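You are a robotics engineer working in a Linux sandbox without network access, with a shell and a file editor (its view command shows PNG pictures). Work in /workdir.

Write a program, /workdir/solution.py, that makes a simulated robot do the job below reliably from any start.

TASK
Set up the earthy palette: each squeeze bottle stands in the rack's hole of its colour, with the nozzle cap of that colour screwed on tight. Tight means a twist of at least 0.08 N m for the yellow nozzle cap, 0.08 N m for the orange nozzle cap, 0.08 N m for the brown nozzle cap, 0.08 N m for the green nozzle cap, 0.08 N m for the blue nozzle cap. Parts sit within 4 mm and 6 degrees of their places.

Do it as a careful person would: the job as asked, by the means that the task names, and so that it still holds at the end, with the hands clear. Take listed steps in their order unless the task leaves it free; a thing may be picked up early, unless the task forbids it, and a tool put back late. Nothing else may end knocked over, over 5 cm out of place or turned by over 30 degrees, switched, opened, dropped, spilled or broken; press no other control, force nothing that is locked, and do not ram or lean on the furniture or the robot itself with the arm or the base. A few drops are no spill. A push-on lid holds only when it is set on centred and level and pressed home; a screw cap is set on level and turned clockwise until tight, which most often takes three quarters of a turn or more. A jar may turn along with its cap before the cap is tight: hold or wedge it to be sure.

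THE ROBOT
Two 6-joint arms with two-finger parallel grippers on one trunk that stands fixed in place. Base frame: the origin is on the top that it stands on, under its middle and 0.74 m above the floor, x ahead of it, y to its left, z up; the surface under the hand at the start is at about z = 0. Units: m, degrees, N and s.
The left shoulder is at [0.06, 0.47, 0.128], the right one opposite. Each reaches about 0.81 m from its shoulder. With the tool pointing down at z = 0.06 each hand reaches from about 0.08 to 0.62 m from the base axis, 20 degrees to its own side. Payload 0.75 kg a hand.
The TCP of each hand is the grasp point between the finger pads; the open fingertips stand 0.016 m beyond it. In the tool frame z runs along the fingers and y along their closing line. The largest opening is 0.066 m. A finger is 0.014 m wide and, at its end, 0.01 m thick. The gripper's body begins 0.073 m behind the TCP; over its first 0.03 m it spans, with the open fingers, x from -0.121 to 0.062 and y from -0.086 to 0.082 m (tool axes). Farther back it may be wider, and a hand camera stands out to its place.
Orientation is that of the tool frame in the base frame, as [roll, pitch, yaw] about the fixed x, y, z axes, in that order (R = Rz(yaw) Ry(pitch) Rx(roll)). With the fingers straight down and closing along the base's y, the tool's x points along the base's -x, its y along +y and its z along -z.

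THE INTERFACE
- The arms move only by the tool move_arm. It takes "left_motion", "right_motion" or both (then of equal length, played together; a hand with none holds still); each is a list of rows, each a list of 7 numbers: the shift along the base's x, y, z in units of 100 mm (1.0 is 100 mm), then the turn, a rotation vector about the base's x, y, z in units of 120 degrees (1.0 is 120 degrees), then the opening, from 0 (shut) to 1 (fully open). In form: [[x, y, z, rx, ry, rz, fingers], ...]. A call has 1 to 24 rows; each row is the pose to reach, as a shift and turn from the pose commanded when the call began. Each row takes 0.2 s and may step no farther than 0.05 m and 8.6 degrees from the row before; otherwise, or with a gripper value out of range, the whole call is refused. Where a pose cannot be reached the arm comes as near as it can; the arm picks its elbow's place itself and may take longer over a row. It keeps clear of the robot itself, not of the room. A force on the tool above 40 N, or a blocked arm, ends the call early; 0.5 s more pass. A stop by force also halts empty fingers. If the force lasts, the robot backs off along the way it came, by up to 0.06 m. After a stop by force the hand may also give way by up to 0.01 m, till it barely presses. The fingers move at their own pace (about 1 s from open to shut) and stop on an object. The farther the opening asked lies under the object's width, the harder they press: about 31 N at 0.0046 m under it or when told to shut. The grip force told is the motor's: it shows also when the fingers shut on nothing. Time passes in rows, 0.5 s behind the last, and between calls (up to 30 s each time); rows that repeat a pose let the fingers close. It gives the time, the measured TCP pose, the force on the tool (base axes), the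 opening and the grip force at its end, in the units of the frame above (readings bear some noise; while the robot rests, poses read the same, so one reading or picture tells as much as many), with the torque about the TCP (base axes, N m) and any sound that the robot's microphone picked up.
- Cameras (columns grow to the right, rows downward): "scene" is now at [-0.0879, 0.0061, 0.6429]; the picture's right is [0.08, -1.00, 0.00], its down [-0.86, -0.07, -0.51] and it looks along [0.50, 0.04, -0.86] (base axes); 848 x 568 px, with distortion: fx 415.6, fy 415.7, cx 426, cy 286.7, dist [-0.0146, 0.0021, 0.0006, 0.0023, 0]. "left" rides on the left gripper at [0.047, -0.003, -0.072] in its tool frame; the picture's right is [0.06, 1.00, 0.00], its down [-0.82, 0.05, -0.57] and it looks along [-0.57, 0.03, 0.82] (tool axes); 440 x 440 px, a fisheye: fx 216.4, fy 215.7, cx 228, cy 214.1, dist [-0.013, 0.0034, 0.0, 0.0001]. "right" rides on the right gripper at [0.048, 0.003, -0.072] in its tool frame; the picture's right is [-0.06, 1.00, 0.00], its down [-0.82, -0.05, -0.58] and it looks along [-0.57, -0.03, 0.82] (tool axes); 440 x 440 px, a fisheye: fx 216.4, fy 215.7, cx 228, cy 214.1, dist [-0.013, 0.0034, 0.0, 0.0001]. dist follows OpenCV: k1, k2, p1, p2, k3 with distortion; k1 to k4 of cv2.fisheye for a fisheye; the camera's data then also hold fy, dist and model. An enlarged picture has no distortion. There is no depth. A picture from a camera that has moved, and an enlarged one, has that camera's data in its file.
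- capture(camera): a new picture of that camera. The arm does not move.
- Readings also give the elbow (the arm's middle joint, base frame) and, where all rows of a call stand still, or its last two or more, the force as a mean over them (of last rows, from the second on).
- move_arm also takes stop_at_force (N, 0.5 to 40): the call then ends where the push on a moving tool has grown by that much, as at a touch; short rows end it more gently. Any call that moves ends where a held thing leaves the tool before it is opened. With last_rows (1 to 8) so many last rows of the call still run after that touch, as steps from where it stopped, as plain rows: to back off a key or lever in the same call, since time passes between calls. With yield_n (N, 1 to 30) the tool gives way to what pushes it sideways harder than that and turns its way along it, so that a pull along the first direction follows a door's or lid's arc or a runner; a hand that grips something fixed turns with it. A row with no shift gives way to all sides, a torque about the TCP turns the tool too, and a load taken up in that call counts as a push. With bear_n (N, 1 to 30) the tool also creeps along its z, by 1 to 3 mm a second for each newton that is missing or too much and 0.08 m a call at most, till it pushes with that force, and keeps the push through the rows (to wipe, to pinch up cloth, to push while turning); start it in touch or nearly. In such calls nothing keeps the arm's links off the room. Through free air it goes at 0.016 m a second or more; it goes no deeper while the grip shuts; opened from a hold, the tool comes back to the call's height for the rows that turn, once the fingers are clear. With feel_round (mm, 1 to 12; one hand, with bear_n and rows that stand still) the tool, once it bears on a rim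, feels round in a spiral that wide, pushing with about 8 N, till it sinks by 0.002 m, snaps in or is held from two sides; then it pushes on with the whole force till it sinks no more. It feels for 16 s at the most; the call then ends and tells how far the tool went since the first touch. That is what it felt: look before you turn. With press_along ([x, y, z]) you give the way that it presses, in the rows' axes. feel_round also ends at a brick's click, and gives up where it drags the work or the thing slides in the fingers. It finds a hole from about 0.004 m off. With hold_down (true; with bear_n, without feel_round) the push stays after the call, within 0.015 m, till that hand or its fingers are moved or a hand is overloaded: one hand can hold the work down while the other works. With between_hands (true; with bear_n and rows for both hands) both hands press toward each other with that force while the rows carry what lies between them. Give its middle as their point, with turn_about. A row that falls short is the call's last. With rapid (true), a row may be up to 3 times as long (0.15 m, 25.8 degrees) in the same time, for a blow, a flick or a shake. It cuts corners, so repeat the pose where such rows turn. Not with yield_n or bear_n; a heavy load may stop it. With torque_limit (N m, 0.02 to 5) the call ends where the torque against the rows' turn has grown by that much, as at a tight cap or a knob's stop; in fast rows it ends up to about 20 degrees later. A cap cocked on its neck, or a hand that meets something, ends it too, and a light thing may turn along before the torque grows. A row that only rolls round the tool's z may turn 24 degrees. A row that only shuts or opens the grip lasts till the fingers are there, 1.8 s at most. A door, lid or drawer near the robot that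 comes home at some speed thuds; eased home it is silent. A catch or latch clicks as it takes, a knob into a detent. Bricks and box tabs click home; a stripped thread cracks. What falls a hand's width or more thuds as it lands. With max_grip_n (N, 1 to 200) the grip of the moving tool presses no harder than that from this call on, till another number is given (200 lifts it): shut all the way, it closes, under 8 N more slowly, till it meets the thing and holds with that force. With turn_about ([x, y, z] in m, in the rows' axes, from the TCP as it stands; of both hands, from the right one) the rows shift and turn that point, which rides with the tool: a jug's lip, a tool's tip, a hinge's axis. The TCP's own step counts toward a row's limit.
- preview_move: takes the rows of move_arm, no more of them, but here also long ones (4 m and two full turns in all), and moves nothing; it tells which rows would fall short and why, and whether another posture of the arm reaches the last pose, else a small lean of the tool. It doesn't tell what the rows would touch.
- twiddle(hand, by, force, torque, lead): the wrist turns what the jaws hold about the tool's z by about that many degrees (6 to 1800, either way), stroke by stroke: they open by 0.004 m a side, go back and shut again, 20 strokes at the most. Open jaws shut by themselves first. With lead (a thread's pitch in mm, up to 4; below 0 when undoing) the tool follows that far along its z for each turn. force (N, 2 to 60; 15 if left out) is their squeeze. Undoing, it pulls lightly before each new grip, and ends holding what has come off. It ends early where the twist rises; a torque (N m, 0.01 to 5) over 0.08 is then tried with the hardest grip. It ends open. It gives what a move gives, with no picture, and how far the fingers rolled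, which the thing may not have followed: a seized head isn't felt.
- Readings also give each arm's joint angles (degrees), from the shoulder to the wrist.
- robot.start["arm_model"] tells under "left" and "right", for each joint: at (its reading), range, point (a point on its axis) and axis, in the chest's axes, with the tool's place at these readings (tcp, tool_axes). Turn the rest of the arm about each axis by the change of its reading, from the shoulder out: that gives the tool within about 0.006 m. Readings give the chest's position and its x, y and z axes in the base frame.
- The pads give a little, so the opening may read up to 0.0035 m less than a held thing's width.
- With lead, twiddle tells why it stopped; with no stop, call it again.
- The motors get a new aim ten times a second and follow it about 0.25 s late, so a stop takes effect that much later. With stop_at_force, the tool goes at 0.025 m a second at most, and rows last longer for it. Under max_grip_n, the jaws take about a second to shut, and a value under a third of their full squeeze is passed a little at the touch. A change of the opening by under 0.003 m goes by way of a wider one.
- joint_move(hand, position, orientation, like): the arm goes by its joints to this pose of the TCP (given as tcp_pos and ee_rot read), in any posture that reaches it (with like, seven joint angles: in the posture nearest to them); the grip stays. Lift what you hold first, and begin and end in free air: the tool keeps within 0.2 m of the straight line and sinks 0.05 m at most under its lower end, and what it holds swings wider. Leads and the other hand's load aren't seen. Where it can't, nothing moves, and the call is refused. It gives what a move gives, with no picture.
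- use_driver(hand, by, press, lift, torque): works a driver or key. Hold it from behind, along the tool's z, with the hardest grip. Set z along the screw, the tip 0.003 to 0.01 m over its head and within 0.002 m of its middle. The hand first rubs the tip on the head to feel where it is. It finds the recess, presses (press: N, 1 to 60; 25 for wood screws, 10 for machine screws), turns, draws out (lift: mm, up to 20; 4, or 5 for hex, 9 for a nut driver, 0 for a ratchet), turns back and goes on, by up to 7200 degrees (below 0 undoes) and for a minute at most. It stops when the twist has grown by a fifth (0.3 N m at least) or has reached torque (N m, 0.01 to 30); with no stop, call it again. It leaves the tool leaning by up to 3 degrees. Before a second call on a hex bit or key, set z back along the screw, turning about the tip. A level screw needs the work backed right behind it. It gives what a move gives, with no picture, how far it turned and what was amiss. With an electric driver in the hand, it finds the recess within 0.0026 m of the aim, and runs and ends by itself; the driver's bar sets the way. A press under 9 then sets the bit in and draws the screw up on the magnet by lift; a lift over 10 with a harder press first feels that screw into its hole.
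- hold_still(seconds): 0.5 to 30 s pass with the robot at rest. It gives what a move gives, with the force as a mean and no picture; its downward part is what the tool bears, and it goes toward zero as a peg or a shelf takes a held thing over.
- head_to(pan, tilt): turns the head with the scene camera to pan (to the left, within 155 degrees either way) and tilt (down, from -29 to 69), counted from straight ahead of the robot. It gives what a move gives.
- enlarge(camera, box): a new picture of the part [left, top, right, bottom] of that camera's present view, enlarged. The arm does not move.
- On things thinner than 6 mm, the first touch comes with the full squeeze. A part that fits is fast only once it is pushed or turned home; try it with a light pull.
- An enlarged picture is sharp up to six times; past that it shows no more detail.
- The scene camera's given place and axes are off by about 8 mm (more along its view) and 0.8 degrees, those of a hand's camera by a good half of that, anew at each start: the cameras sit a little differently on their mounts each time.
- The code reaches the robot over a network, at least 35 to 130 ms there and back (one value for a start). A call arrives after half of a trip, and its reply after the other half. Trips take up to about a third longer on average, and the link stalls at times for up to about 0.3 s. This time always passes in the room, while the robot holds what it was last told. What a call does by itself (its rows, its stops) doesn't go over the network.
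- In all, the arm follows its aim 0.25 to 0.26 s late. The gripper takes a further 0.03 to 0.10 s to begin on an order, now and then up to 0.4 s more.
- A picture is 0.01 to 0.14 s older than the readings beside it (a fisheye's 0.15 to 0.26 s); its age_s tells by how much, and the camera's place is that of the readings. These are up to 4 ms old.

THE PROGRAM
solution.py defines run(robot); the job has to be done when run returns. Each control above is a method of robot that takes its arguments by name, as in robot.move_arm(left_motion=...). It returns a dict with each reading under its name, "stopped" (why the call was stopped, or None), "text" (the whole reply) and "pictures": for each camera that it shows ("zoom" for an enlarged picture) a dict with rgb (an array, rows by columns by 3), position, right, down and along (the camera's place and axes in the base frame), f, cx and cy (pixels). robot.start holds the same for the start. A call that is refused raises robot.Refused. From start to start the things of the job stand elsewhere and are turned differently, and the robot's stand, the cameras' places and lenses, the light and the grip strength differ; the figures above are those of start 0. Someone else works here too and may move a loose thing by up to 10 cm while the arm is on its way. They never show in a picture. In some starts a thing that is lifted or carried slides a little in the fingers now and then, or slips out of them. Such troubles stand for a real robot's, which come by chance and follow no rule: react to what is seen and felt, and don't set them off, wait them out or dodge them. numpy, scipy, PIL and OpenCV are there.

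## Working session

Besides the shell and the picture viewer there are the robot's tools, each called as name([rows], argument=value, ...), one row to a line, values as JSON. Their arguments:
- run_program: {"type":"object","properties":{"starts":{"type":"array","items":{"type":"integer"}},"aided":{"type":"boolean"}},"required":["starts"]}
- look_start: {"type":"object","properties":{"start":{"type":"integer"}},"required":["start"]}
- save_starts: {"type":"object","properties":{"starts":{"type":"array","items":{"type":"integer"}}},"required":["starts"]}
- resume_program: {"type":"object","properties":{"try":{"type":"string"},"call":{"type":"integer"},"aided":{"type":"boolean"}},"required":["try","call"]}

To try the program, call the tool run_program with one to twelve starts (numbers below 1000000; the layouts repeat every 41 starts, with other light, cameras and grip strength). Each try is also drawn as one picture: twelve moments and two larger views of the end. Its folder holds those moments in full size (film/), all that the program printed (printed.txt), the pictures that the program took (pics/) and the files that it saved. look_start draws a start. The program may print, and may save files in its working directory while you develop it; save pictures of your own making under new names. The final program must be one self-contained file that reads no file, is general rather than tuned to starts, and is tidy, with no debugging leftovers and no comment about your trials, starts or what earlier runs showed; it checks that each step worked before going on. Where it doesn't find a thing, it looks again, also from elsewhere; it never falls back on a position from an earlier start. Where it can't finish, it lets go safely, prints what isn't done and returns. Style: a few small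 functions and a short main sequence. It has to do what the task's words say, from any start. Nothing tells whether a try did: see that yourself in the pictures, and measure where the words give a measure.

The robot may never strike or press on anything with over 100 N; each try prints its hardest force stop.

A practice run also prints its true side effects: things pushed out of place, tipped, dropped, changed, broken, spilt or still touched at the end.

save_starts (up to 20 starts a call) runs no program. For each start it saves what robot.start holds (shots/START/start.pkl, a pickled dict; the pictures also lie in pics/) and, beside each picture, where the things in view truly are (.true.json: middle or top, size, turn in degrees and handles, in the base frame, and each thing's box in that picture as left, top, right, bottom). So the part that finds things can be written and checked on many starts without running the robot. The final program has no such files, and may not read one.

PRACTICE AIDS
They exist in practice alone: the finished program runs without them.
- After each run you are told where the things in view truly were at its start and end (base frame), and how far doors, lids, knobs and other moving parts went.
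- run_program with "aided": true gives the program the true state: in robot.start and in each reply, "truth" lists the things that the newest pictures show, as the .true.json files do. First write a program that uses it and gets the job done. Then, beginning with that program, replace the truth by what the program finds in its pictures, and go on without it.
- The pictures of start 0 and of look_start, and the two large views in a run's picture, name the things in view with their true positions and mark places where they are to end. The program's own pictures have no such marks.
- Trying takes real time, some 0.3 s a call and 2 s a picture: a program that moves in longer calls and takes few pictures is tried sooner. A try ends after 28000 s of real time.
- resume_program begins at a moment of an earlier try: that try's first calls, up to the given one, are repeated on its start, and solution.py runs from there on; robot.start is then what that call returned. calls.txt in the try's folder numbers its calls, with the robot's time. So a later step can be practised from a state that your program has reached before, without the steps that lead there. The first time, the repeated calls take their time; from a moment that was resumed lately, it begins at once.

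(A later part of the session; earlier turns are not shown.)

View /workdir/pics/m0.png

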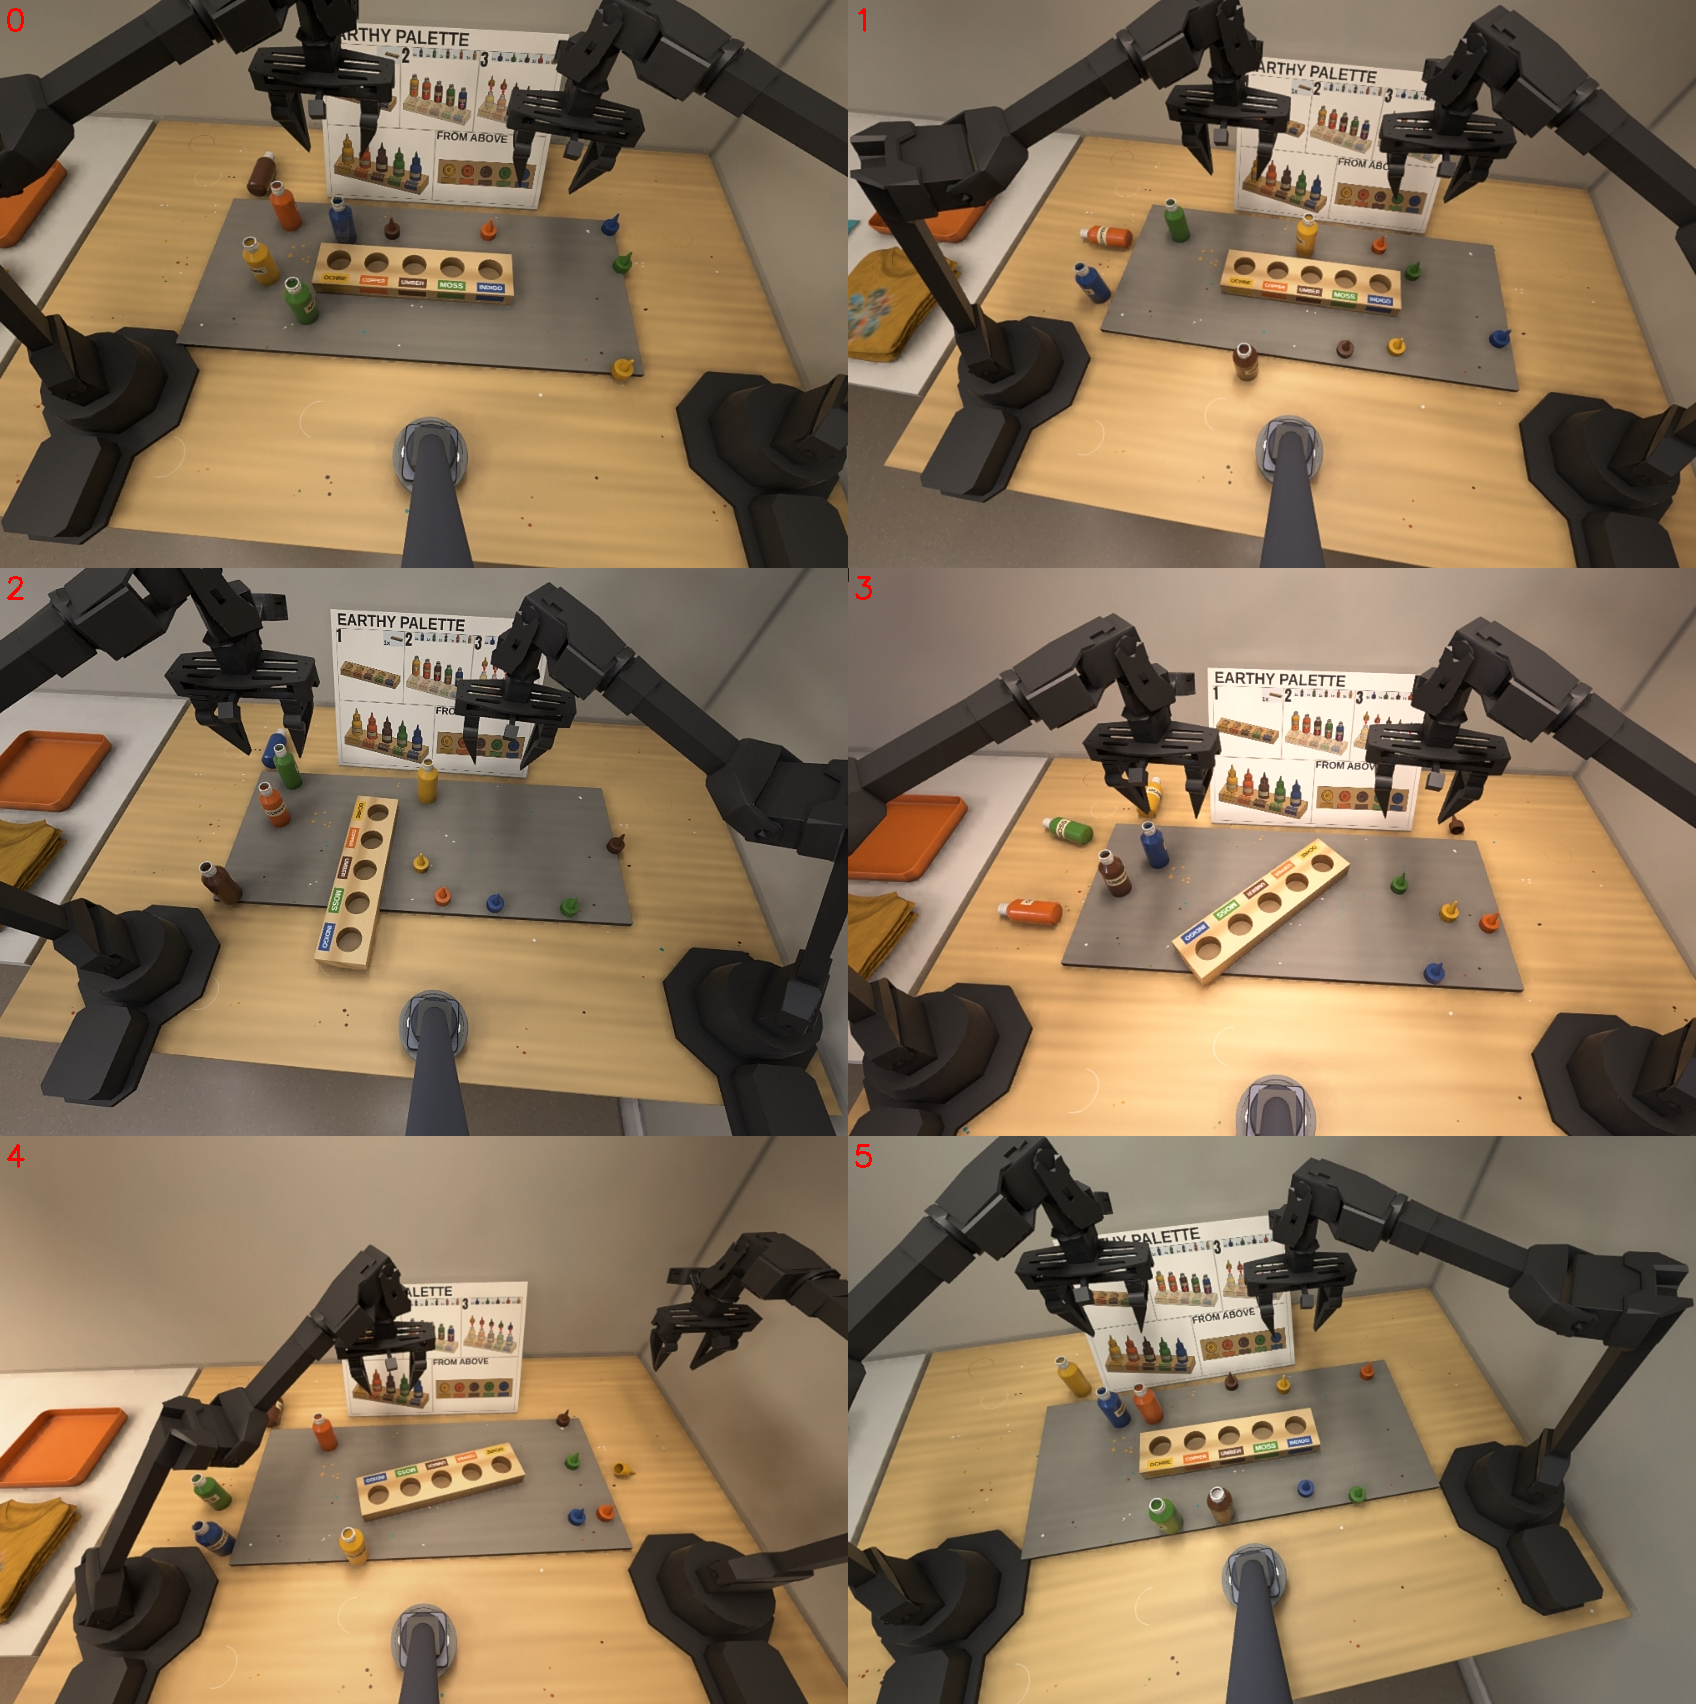

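View /workdir/pics/m1.png

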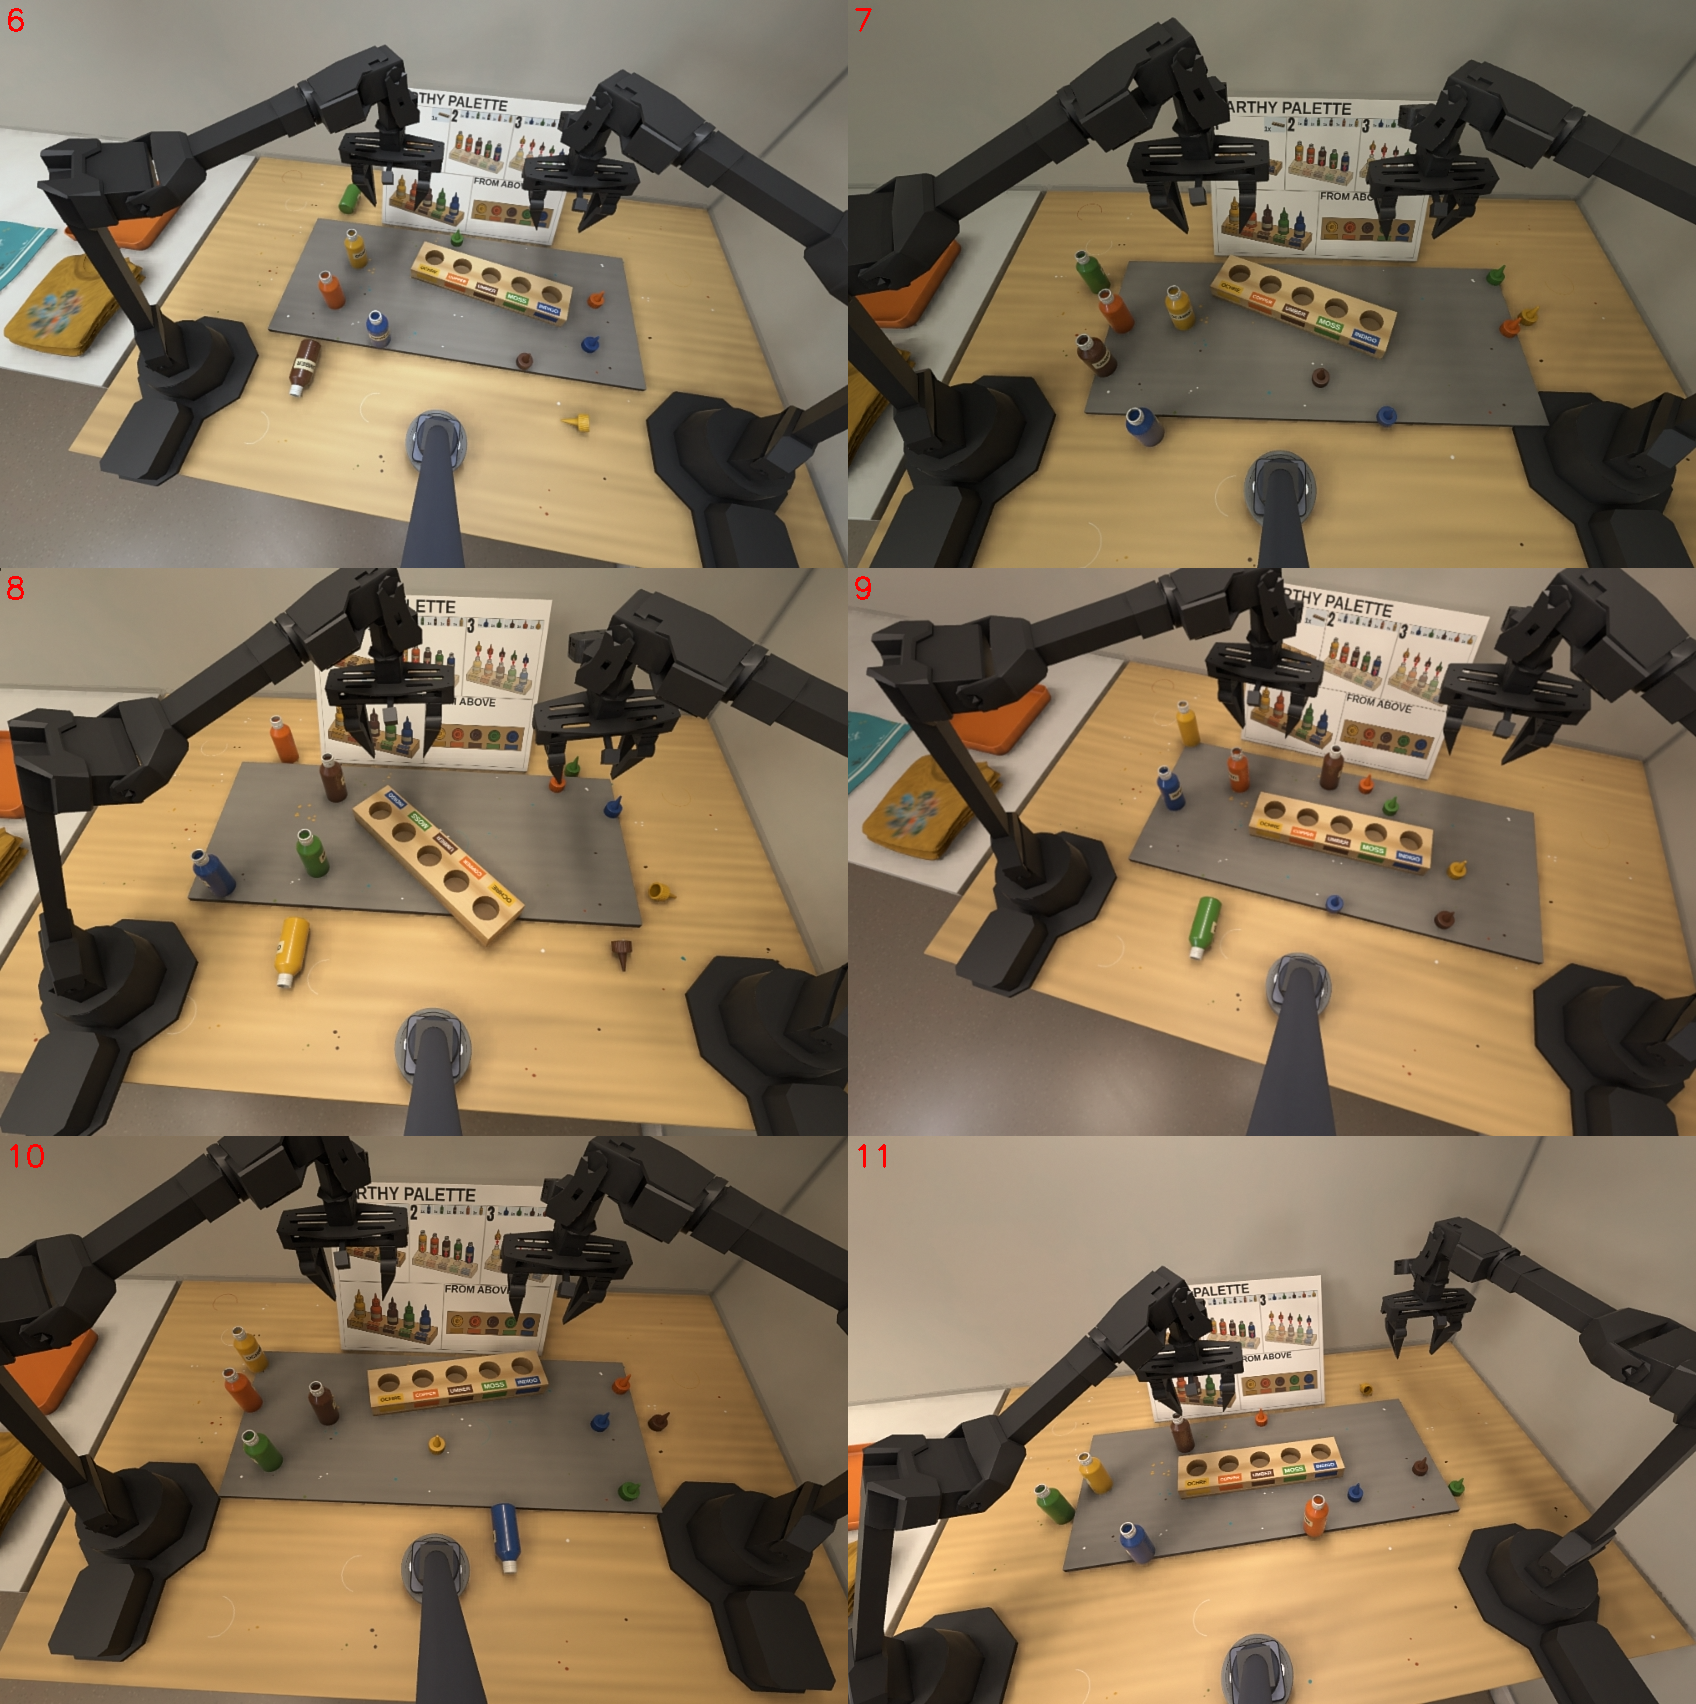

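look_start(start=14)

```text
clock: 0.0
left_tcp_pos: [0.3303, 0.1289, 0.2366]
left_ee_rot: [179.5, -0.4, 179.9]
left_contact_force: [0.3, 0.8, -0.1]
left_ft_torque: [0.0, 0.05, 0.03]
left_grip_width: 0.0658
left_gripper_force: 0.0
left_joint angles: [51.6, 15.9, 0.0, 67.1, 0.0, 97.6, 51.5]
left_elbow: [0.1463, 0.3596, 0.4003]
right_tcp_pos: [0.3339, -0.118, 0.2367]
right_ee_rot: [-179.5, -0.3, 180.0]
right_contact_force: [1.2, -0.7, 1.3]
right_ft_torque: [-0.05, -0.01, 0.03]
right_grip_width: 0.0661
right_gripper_force: 0.0
right_joint angles: [52.1, 18.4, 0.0, 63.4, 0.0, 98.8, 52.1]
right_elbow: [0.1546, -0.3502, 0.3936]
chest position: [0.0001, 0.0, 0.1281]
chest axes: [[1.0, -0.0004, 0.0], [0.0004, 1.0, 0.0], [0.0, 0.0, 1.0]]
head pan, tilt: [10.0, 51.5]
pictures: runs/003_start14/pics/000_scene.png, runs/003_start14/pics/000_right.png, runs/003_start14/pics/000_left.png
```

```bash
cd /workdir; cat > solution.py <<'EOF'
import numpy as np, time, pickle
def run(robot):
    print([m for m in dir(robot) if not m.startswith('_')])
    print(robot.start.keys())
    t=time.time()
    rows=[[-0.1*i/10, 2.0*i/10, 0.5*i/10,0,0,0,1] for i in range(1,11)]
    rr=[[r[0],-r[1]]+r[2:] for r in rows]
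    r=robot.move_arm(left_motion=rows,right_motion=rr)
    print(r['text'], r.keys(), r['pictures'].keys(), time.time()-t)
    t=time.time()
    r=robot.capture(camera='scene')
    print(r['text'], r.keys(), r['pictures'].keys(), time.time()-t)
    print(r.get('truth'))
    for box in ([320,20,575,215],[230,170,370,330],[300,220,530,320],[590,200,660,280],[235,140,305,210]):
        t=time.time()
        r=robot.enlarge(camera='scene',box=box)
        p=r['pictures']['zoom']
        print(r['text'], {k:(v.shape if k=='rgb' else v) for k,v in p.items()}, time.time()-t)
    r=robot.enlarge(camera='left',box=[120,100,340,320])
    p=r['pictures']['zoom']
    print(r['text'], {k:(v.shape if k=='rgb' else v) for k,v in p.items()}, time.time()-t)
    r=robot.capture(camera='left')
    r=robot.preview_move(left_motion=[[0,-4,0,0,0,0,1],[0,-6,0,0,0,0,1],[0,0,0,0.75,0,0,1]])
    print(r)
    r=robot.head_to(pan=0,tilt=55)
    print(r['text'], r['pictures'].keys())
    r=robot.hold_still(seconds=1)
    print(r['text'], r['pictures'].keys())
EOF
```

```text
(no output)
```

run_program(starts=[0], aided=true)

```text
start 0: the program ran to its end; ended at 6 s after 12 calls; force stops 0; side effects: none; picture: runs/004_start0/film.png
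truly, at the start (base frame, m): paint bottle rack middle [0.291, 0.047, 0.031], turned -89.0 degrees; yellow squeeze bottle middle [0.273, 0.299, 0.065], turned -119.0 degrees; orange squeeze bottle middle [0.393, 0.288, 0.065], turned 68.0 degrees; brown squeeze bottle middle [0.517, 0.376, 0.02], turned 90.0 degrees; green squeeze bottle middle [0.206, 0.216, 0.065], turned 15.0 degrees; blue squeeze bottle middle [0.368, 0.18, 0.065], turned 107.0 degrees; yellow nozzle cap middle [0.149, -0.286, 0.037], turned -125.0 degrees; orange nozzle cap middle [0.399, -0.082, 0.037], turned -39.0 degrees; brown nozzle cap middle [0.386, 0.096, 0.037], turned -14.0 degrees; green nozzle cap middle [0.346, -0.32, 0.037], turned -178.0 degrees; blue nozzle cap middle [0.431, -0.312, 0.037], turned -121.0 degrees; bottle work board middle [0.298, 0.047, 0.007], turned -89.0 degrees; palette leaflet middle [0.573, 0.029, 0.133], turned -89.0 degrees
truly, at the end (base frame, m): paint bottle rack middle [0.291, 0.047, 0.031], turned -89.0 degrees; yellow squeeze bottle middle [0.273, 0.299, 0.065], turned -119.0 degrees; orange squeeze bottle middle [0.393, 0.288, 0.065], turned 68.0 degrees; brown squeeze bottle middle [0.517, 0.376, 0.02], turned 90.0 degrees; green squeeze bottle middle [0.206, 0.216, 0.065], turned 15.0 degrees; blue squeeze bottle middle [0.368, 0.18, 0.065], turned 107.0 degrees; yellow nozzle cap middle [0.149, -0.286, 0.037], turned -125.0 degrees; orange nozzle cap middle [0.399, -0.082, 0.037], turned -39.0 degrees; brown nozzle cap middle [0.386, 0.096, 0.037], turned -14.0 degrees; green nozzle cap middle [0.346, -0.32, 0.037], turned -178.0 degrees; blue nozzle cap middle [0.431, -0.312, 0.037], turned -121.0 degrees; bottle work board middle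 [0.298, 0.047, 0.007], turned -89.0 degrees
.116]}, {'name': 'yellow nozzle cap', 'centre': [0.149, -0.286, 0.037], 'size': [0.028, 0.028, 0.046], 'yaw': -125.0, 'tilt': 0, 'foot_top_z': [0.014, 0.06]}, {'name': 'orange nozzle cap', 'centre': [0.399, -0.082, 0.037], 'size': [0.028, 0.028, 0.046], 'yaw': -39.0, 'tilt': 0, 'foot_top_z': [0.014, 0.06]}, {'name': 'brown nozzle cap', 'centre': [0.386, 0.096, 0.037], 'size': [0.028, 0.028, 0.046], 'yaw': -14.0, 'tilt': 0, 'foot_top_z': [0.014, 0.06]}, {'name': 'green nozzle cap', 'centre': [0.346, -0.32, 0.037], 'size': [0.028, 0.028, 0.046], 'yaw': -178.0, 'tilt': 0, 'foot_top_z': [0.014, 0.06]}, {'name': 'blue nozzle cap', 'centre': [0.431, -0.312, 0.037], 'size': [0.028, 0.028, 0.046], 'yaw': -121.0, 'tilt': 0, 'foot_top_z': [0.014, 0.06]}, {'name': 'bottle work board', 'centre': [0.298, 0.047, 0.007], 'size': [0.74, 0.31, 0.014], 'yaw': -89.0, 'tilt': 0, 'foot_top_z': [0.0, 0.014]}], 'pictures': {}}
clock: 4.4
left_tcp_pos: [0.3167, 0.3476, 0.3265]
left_ee_rot: [179.8, -1.1, 180.0]
left_contact_force: [11.8, -6.5, 9.4]
left_ft_torque: [-0.05, -0.28, 0.05]
left_grip_width: 0.0659
left_gripper_force: 0.0
left_joint angles: [25.3, -10.8, 0.0, 82.8, 0.3, 109.0, 25.4]
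left_elbow: [0.0635, 0.469, 0.4342]
right_tcp_pos: [0.3221, -0.3291, 0.2865]
right_ee_rot: [-179.8, -0.5, 179.9]
right_contact_force: [10.1, 7.1, 4.3]
right_ft_torque: [0.13, -0.43, -0.05]
right_grip_width: 0.0658
right_gripper_force: 0.0
right_joint angles: [28.2, -10.5, 0.0, 90.4, 0.1, 100.6, 28.2]
right_elbow: [0.0635, -0.4704, 0.4335]
chest position: [0.0003, -0.0, 0.1279]
chest axes: [[1.0, 0.0, 0.0], [0.0, 1.0, 0.0], [0.0, 0.0, 1.0]]
head pan, tilt: [0.1, 54.9] dict_keys([])
clock: 5.9
left_tcp_pos: [0.3164, 0.3478, 0.3264]
left_ee_rot: [179.8, -1.1, 180.0]
left_contact_force: [11.3, -6.6, 7.8]
left_mean force: [11.7, -6.47, 8.22]
left_ft_torque: [-0.04, -0.26, 0.05]
left_grip_width: 0.0659
left_gripper_force: 0.0
left_joint angles: [25.3, -10.8, 0.0, 82.9, 0.3, 109.0, 25.4]
left_elbow: [0.0635, 0.469, 0.4342]
right_tcp_pos: [0.3219, -0.3293, 0.2864]
right_ee_rot: [-179.8, -0.5, 179.9]
right_contact_force: [9.4, 6.1, 3.8]
right_mean force: [9.31, 6.06, 4.2]
right_ft_torque: [0.08, -0.36, -0.04]
right_grip_width: 0.0658
right_gripper_force: 0.0
right_joint angles: [28.2, -10.5, 0.0, 90.4, 0.1, 100.6, 28.2]
right_elbow: [0.0631, -0.4674, 0.4323]
chest position: [0.0003, -0.0, 0.1279]
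chest axes: [[1.0, 0.0, 0.0], [0.0, 1.0, 0.0], [0.0, 0.0, 1.0]]
head pan, tilt: [0.1, 54.9] dict_keys([])
```

```bash
cd /workdir; ls -R runs/004_start0; cut -c1-600 runs/004_start0/printed.txt | grep -v -E '^(left_|right_|chest|head)' ; cat runs/004_start0/calls.txt
```

```text
runs/004_start0:
calls.txt
film
film.png
pics
printed.txt
solution.py

runs/004_start0/film:
00_0s.png
01_0s.png
02_0s.png
03_3s.png
04_3s.png
05_3s.png
06_3s.png
07_3s.png
08_3s.png
09_6s.png
10_6s.png
11_6s.png

runs/004_start0/pics:
000_left.json
000_left.png
000_right.json
000_right.png
000_scene.json
000_scene.png
002_scene.json
002_scene.png
003_zoom.json
003_zoom.png
004_zoom.json
004_zoom.png
005_zoom.json
005_zoom.png
006_zoom.json
006_zoom.png
007_zoom.json
007_zoom.png
008_zoom.json
008_zoom.png
009_left.json
009_left.png
['Refused', 'start']
dict_keys(['stopped', 'text', 'clock', 'left_tcp_pos', 'left_ee_rot', 'left_contact_force', 'left_ft_torque', 'left_grip_width', 'left_gripper_force', 'left_joint angles', 'left_elbow', 'right_tcp_pos', 'right_ee_rot', 'right_contact_force', 'right_ft_torque', 'right_grip_width', 'right_gripper_force', 'right_joint angles', 'right_elbow', 'chest position', 'chest axes', 'head pan, tilt', 'truth', 'pictures', 'arm_model'])
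clock: 2.6
left joints allow a turn about the tool's z of: [200.0, -150.0]
right joints allow a turn about the tool's z of: [140.0, -200.0]
taken dict_keys(['stopped', 'text', 'taken', 'truth', 'pictures']) dict_keys(['scene']) 2.2575442790985107
[{'name': 'paint bottle rack', 'centre': [0.291, 0.047, 0.031], 'size': [0.33, 0.082, 0.034], 'yaw': -89.0, 'tilt': 0, 'foot_top_z': [0.014, 0.048]}, {'name': 'yellow squeeze bottle', 'centre': [0.273, 0.299, 0.065], 'size': [0.04, 0.04, 0.102], 'yaw': -119.0, 'tilt': 0, 'foot_top_z': [0.014, 0.116]}, {'name': 'orange squeeze bottle', 'centre': [0.393, 0.288, 0.065], 'size': [0.04, 0.04, 0.102], 'yaw': 68.0, 'tilt': 0, 'foot_top_z': [0.014, 0.116]}, {'name': 'brown squeeze bottle', 'centre': [0.517, 0.376, 0.02], 'size': [0.04, 0.04, 0.102], 'yaw': 90.0, 'tilt': 90, 'foot_top_z': [-0.004, 0.04
2.90 times; it has an f, cx and cy of its own {'position': array([-0.0879,  0.0061,  0.6429]), 'right': array([ 0.0837, -0.9965,  0.    ]), 'down': array([-0.8599, -0.0723, -0.5053]), 'along': array([ 0.5035,  0.0423, -0.863 ]), 'f': 1204.1, 'cx': 363.0, 'cy': 779.5, 'age_s': 0.024, 'rgb': (572, 848, 3)} 1.8038034439086914
3.55 times; it has an f, cx and cy of its own {'position': array([-0.0879,  0.0061,  0.6429]), 'right': array([ 0.0837, -0.9965,  0.    ]), 'down': array([-0.8599, -0.0723, -0.5053]), 'along': array([ 0.5035,  0.0423, -0.863 ]), 'f': 1475.6, 'cx': 874.4, 'cy': 417.4, 'age_s': 0.047, 'rgb': (572, 848, 3)} 2.3717994689941406
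3.68 times; it has an f, cx and cy of its own {'position': array([-0.0879,  0.0061,  0.6429]), 'right': array([ 0.0837, -0.9965,  0.    ]), 'down': array([-0.8599, -0.0723, -0.5053]), 'along': array([ 0.5035,  0.0423, -0.863 ]), 'f': 1529.0, 'cx': 465.5, 'cy': 347.5, 'age_s': 0.026, 'rgb': (572, 848, 3)} 2.4698832035064697
7.12 times; it has an f, cx and cy of its own {'position': array([-0.0879,  0.0061,  0.6429]), 'right': array([ 0.0837, -0.9965,  0.    ]), 'down': array([-0.8599, -0.0723, -0.5053]), 'along': array([ 0.5035,  0.0423, -0.863 ]), 'f': 2960.5, 'cx': -994.5, 'cy': 619.9, 'age_s': 0.039, 'rgb': (572, 848, 3)} 2.059083938598633
8.07 times; it has an f, cx and cy of its own {'position': array([-0.0879,  0.0061,  0.6429]), 'right': array([ 0.0837, -0.9965,  0.    ]), 'down': array([-0.8599, -0.0723, -0.5053]), 'along': array([ 0.5035,  0.0423, -0.863 ]), 'f': 3355.9, 'cx': 1692.8, 'cy': 1193.4, 'age_s': 0.042, 'rgb': (572, 848, 3)} 2.073150873184204
1.61 times; it has an f, cx and cy of its own {'position': array([0.2712, 0.3451, 0.3996]), 'right': array([-0.0597,  0.9982,  0.0056]), 'down': array([0.827 , 0.0463, 0.5602]), 'along': array([ 0.559 ,  0.038 , -0.8284]), 'f': 349.1, 'cx': 214.8, 'cy': 229.9, 'age_s': 0.236, 'rgb': (440, 440, 3)} 3.765653133392334
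{'stopped': None, 'text': 'left hand would fall short: row 1, 2, 3 (row 1: joint 5 at its end (1 is at the shoulder); short by 0.146 m and 0.0 degrees; no clear posture reaches the last pose from here; it does with the tool turned by [0.0, 0.0, -30.0] degrees about the base axes)', 'left hand would fall short': 'row 1, 2, 3 (row 1: joint 5 at its end (1 is at the shoulder); short by 0.146 m and 0.0 degrees; no clear posture reaches the last pose from here; it does with the tool turned by [0.0, 0.0, -30.0] degrees about the base axes)', 'truth': [{'name': 'paint bottle rack', 'centre': [0.291, 
clock: 4.4
clock: 5.9
1 2.6 s move_arm
2 2.7 s capture
3 2.7 s enlarge
4 2.8 s enlarge
5 2.9 s enlarge
6 3.0 s enlarge
7 3.1 s enlarge
8 3.1 s enlarge
9 3.2 s capture
10 3.2 s preview_move
11 4.4 s head_to
12 5.9 s hold_still
```

```bash
cd /workdir; head -30 runs/004_start0/printed.txt | cut -c1-400; python3 -c "
import cv2,numpy as np
ims=[cv2.imread(f'runs/004_start0/pics/00{i}_zoom.png') for i in (3,4,5,6)]
cv2.imwrite('pics/a.png',np.vstack([np.hstack(ims[:2]),np.hstack(ims[2:])]))
"
```

```text
['Refused', 'start']
dict_keys(['stopped', 'text', 'clock', 'left_tcp_pos', 'left_ee_rot', 'left_contact_force', 'left_ft_torque', 'left_grip_width', 'left_gripper_force', 'left_joint angles', 'left_elbow', 'right_tcp_pos', 'right_ee_rot', 'right_contact_force', 'right_ft_torque', 'right_grip_width', 'right_gripper_force', 'right_joint angles', 'right_elbow', 'chest position', 'chest axes', 'head pan, tilt', 'truth', 
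clock: 2.6
left_tcp_pos: [0.3167, 0.3464, 0.3268]
left_ee_rot: [179.8, -1.0, 180.0]
left_contact_force: [12.7, -7.4, 11.1]
left_ft_torque: [-0.08, -0.31, 0.08]
left_grip_width: 0.0659
left_gripper_force: 0.1
left_joint angles: [25.5, -10.7, 0.0, 82.7, 0.3, 109.0, 25.5]
left_elbow: [0.0639, 0.4682, 0.4316]
right_tcp_pos: [0.3227, -0.3279, 0.2867]
right_ee_rot: [-179.9, -0.4, 180.0]
right_contact_force: [9.6, 5.8, 5.8]
right_ft_torque: [0.12, -0.45, 0.0]
right_grip_width: 0.0658
right_gripper_force: 0.1
right_joint angles: [28.3, -10.4, 0.0, 90.3, 0.1, 100.5, 28.3]
right_elbow: [0.0635, -0.4704, 0.4335]
left joints allow a turn about the tool's z of: [200.0, -150.0]
right joints allow a turn about the tool's z of: [140.0, -200.0]
chest position: [0.0003, -0.0, 0.1279]
chest axes: [[1.0, 0.0, 0.0], [0.0, 1.0, 0.0], [0.0, 0.0, 1.0]]
head pan, tilt: [4.8, 59.7] dict_keys(['stopped', 'text', 'clock', 'left_tcp_pos', 'left_ee_rot', 'left_contact_force', 'left_ft_torque', 'left_grip_width', 'left_gripper_force', 'left_joint angles', 'left_elbow', 'right_tcp_pos', 'right_ee_rot', 'right_contact_force', 'right_ft_torque', 'right_grip_width', 'right_gripper_force', 'right_joint angles', 'right_elbow', "left joints allow a turn about
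taken dict_keys(['stopped', 'text', 'taken', 'truth', 'pictures']) dict_keys(['scene']) 2.2575442790985107
[{'name': 'paint bottle rack', 'centre': [0.291, 0.047, 0.031], 'size': [0.33, 0.082, 0.034], 'yaw': -89.0, 'tilt': 0, 'foot_top_z': [0.014, 0.048]}, {'name': 'yellow squeeze bottle', 'centre': [0.273, 0.299, 0.065], 'size': [0.04, 0.04, 0.102], 'yaw': -119.0, 'tilt': 0, 'foot_top_z': [0.014, 0.116]}, {'name': 'orange squeeze bottle', 'centre': [0.393, 0.288, 0.065], 'size': [0.04, 0.04, 0.102], '
2.90 times; it has an f, cx and cy of its own {'position': array([-0.0879,  0.0061,  0.6429]), 'right': array([ 0.0837, -0.9965,  0.    ]), 'down': array([-0.8599, -0.0723, -0.5053]), 'along': array([ 0.5035,  0.0423, -0.863 ]), 'f': 1204.1, 'cx': 363.0, 'cy': 779.5, 'age_s': 0.024, 'rgb': (572, 848, 3)} 1.8038034439086914
3.55 times; it has an f, cx and cy of its own {'position': array([-0.0879,  0.0061,  0.6429]), 'right': array([ 0.0837, -0.9965,  0.    ]), 'down': array([-0.8599, -0.0723, -0.5053]), 'along': array([ 0.5035,  0.0423, -0.863 ]), 'f': 1475.6, 'cx': 874.4, 'cy': 417.4, 'age_s': 0.047, 'rgb': (572, 848, 3)} 2.3717994689941406
3.68 times; it has an f, cx and cy of its own {'position': array([-0.0879,  0.0061,  0.6429]), 'right': array([ 0.0837, -0.9965,  0.    ]), 'down': array([-0.8599, -0.0723, -0.5053]), 'along': array([ 0.5035,  0.0423, -0.863 ]), 'f': 1529.0, 'cx': 465.5, 'cy': 347.5, 'age_s': 0.026, 'rgb': (572, 848, 3)} 2.4698832035064697
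7.12 times; it has an f, cx and cy of its own {'position': array([-0.0879,  0.0061,  0.6429]), 'right': array([ 0.0837, -0.9965,  0.    ]), 'down': array([-0.8599, -0.0723, -0.5053]), 'along': array([ 0.5035,  0.0423, -0.863 ]), 'f': 2960.5, 'cx': -994.5, 'cy': 619.9, 'age_s': 0.039, 'rgb': (572, 848, 3)} 2.059083938598633
```

View /workdir/pics/a.png

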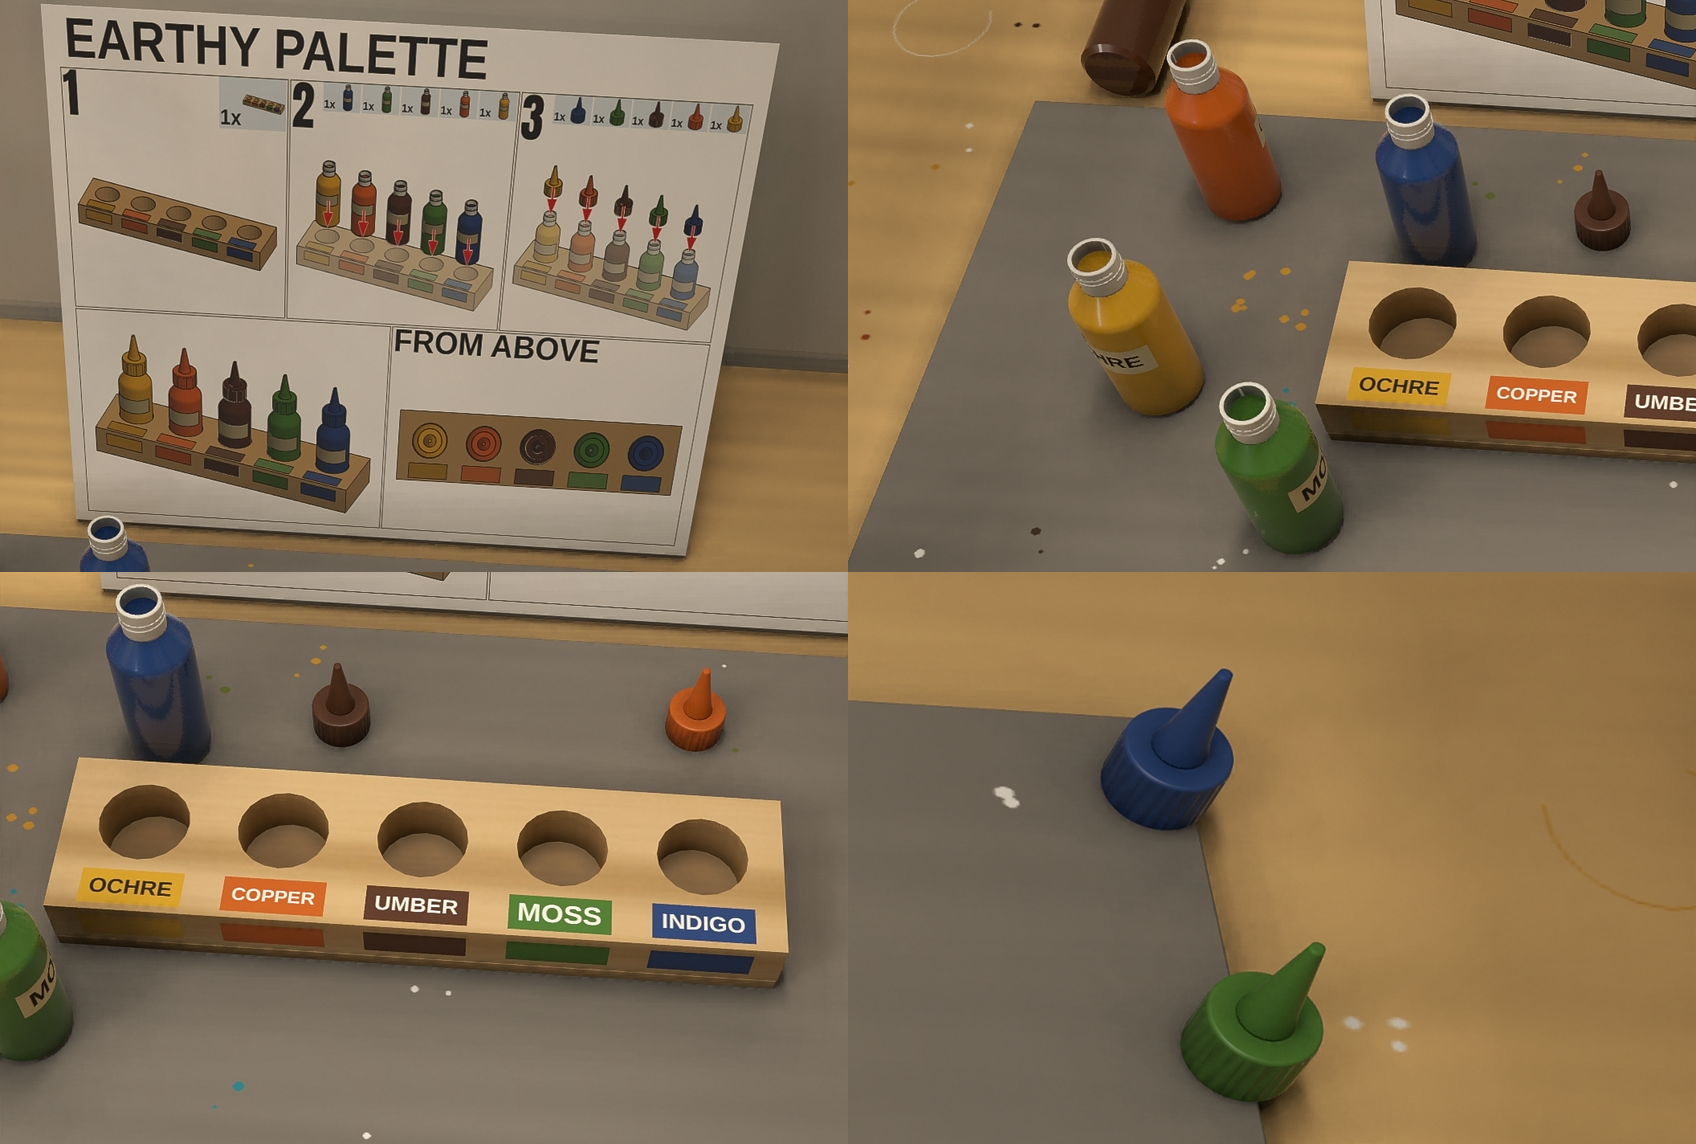

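View /workdir/runs/004_start0/film.png

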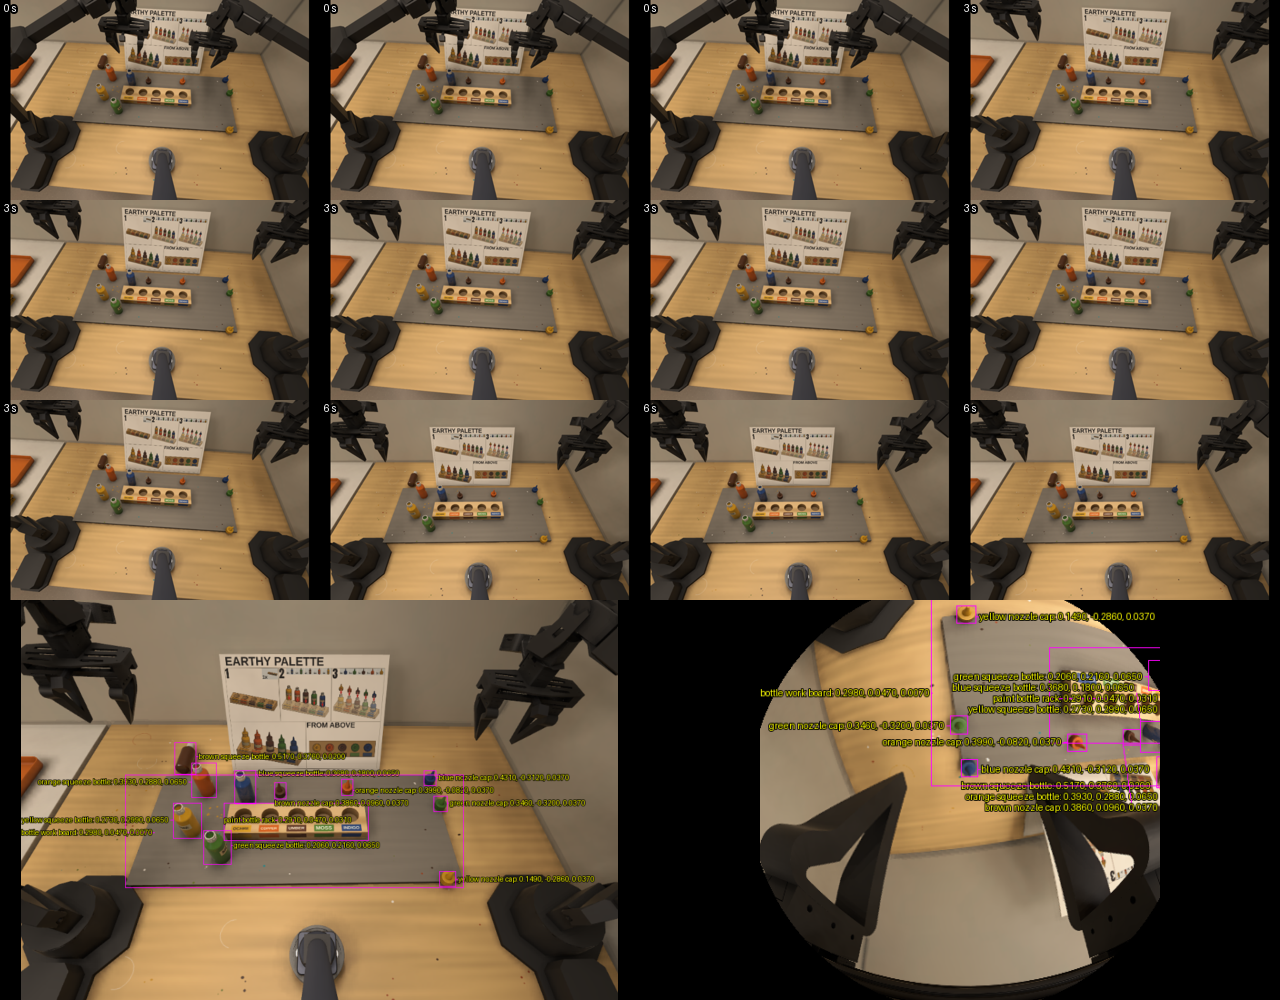

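```bash
cd /workdir
cat > solution.py <<'EOF'
import numpy as np, time, os, sys
def run(robot):
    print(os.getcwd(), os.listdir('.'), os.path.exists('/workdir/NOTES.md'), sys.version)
    def mv(rows,**k):
        r=robot.move_arm(left_motion=[[x/100,y/100,z/100,0,0,0,1] for x,y,z in rows],**k); return r
    def show(t,r): print(t, r['clock'], np.round((np.array(r['left_tcp_pos'])-p0)*1000,1), r['left_ee_rot'], r['left_contact_force'], r['left_joint angles'])
    p0=np.array(robot.start['left_tcp_pos'])
    show('start',robot.start)
    show('zero',mv([(0,0,0)]))
    show('down',mv([(0,10*i,-20*i) for i in range(1,5)]))
    for s in (0.5,1,2,4,8): show('hold',robot.hold_still(seconds=s))
    p0=p0+[0,0.04,-0.08]
    for ax in range(3):
        tot=0
        for d in (2,2,2,2,2,-2,-2,-2,-2,-2,-2,-2,-2,2,2,2):
            v=[0,0,0]; v[ax]=d; tot+=d
            show(f'ax{ax} {tot}',mv([v]))
        show('hold',robot.hold_still(seconds=3))
EOF
```

```text
(no output)
```

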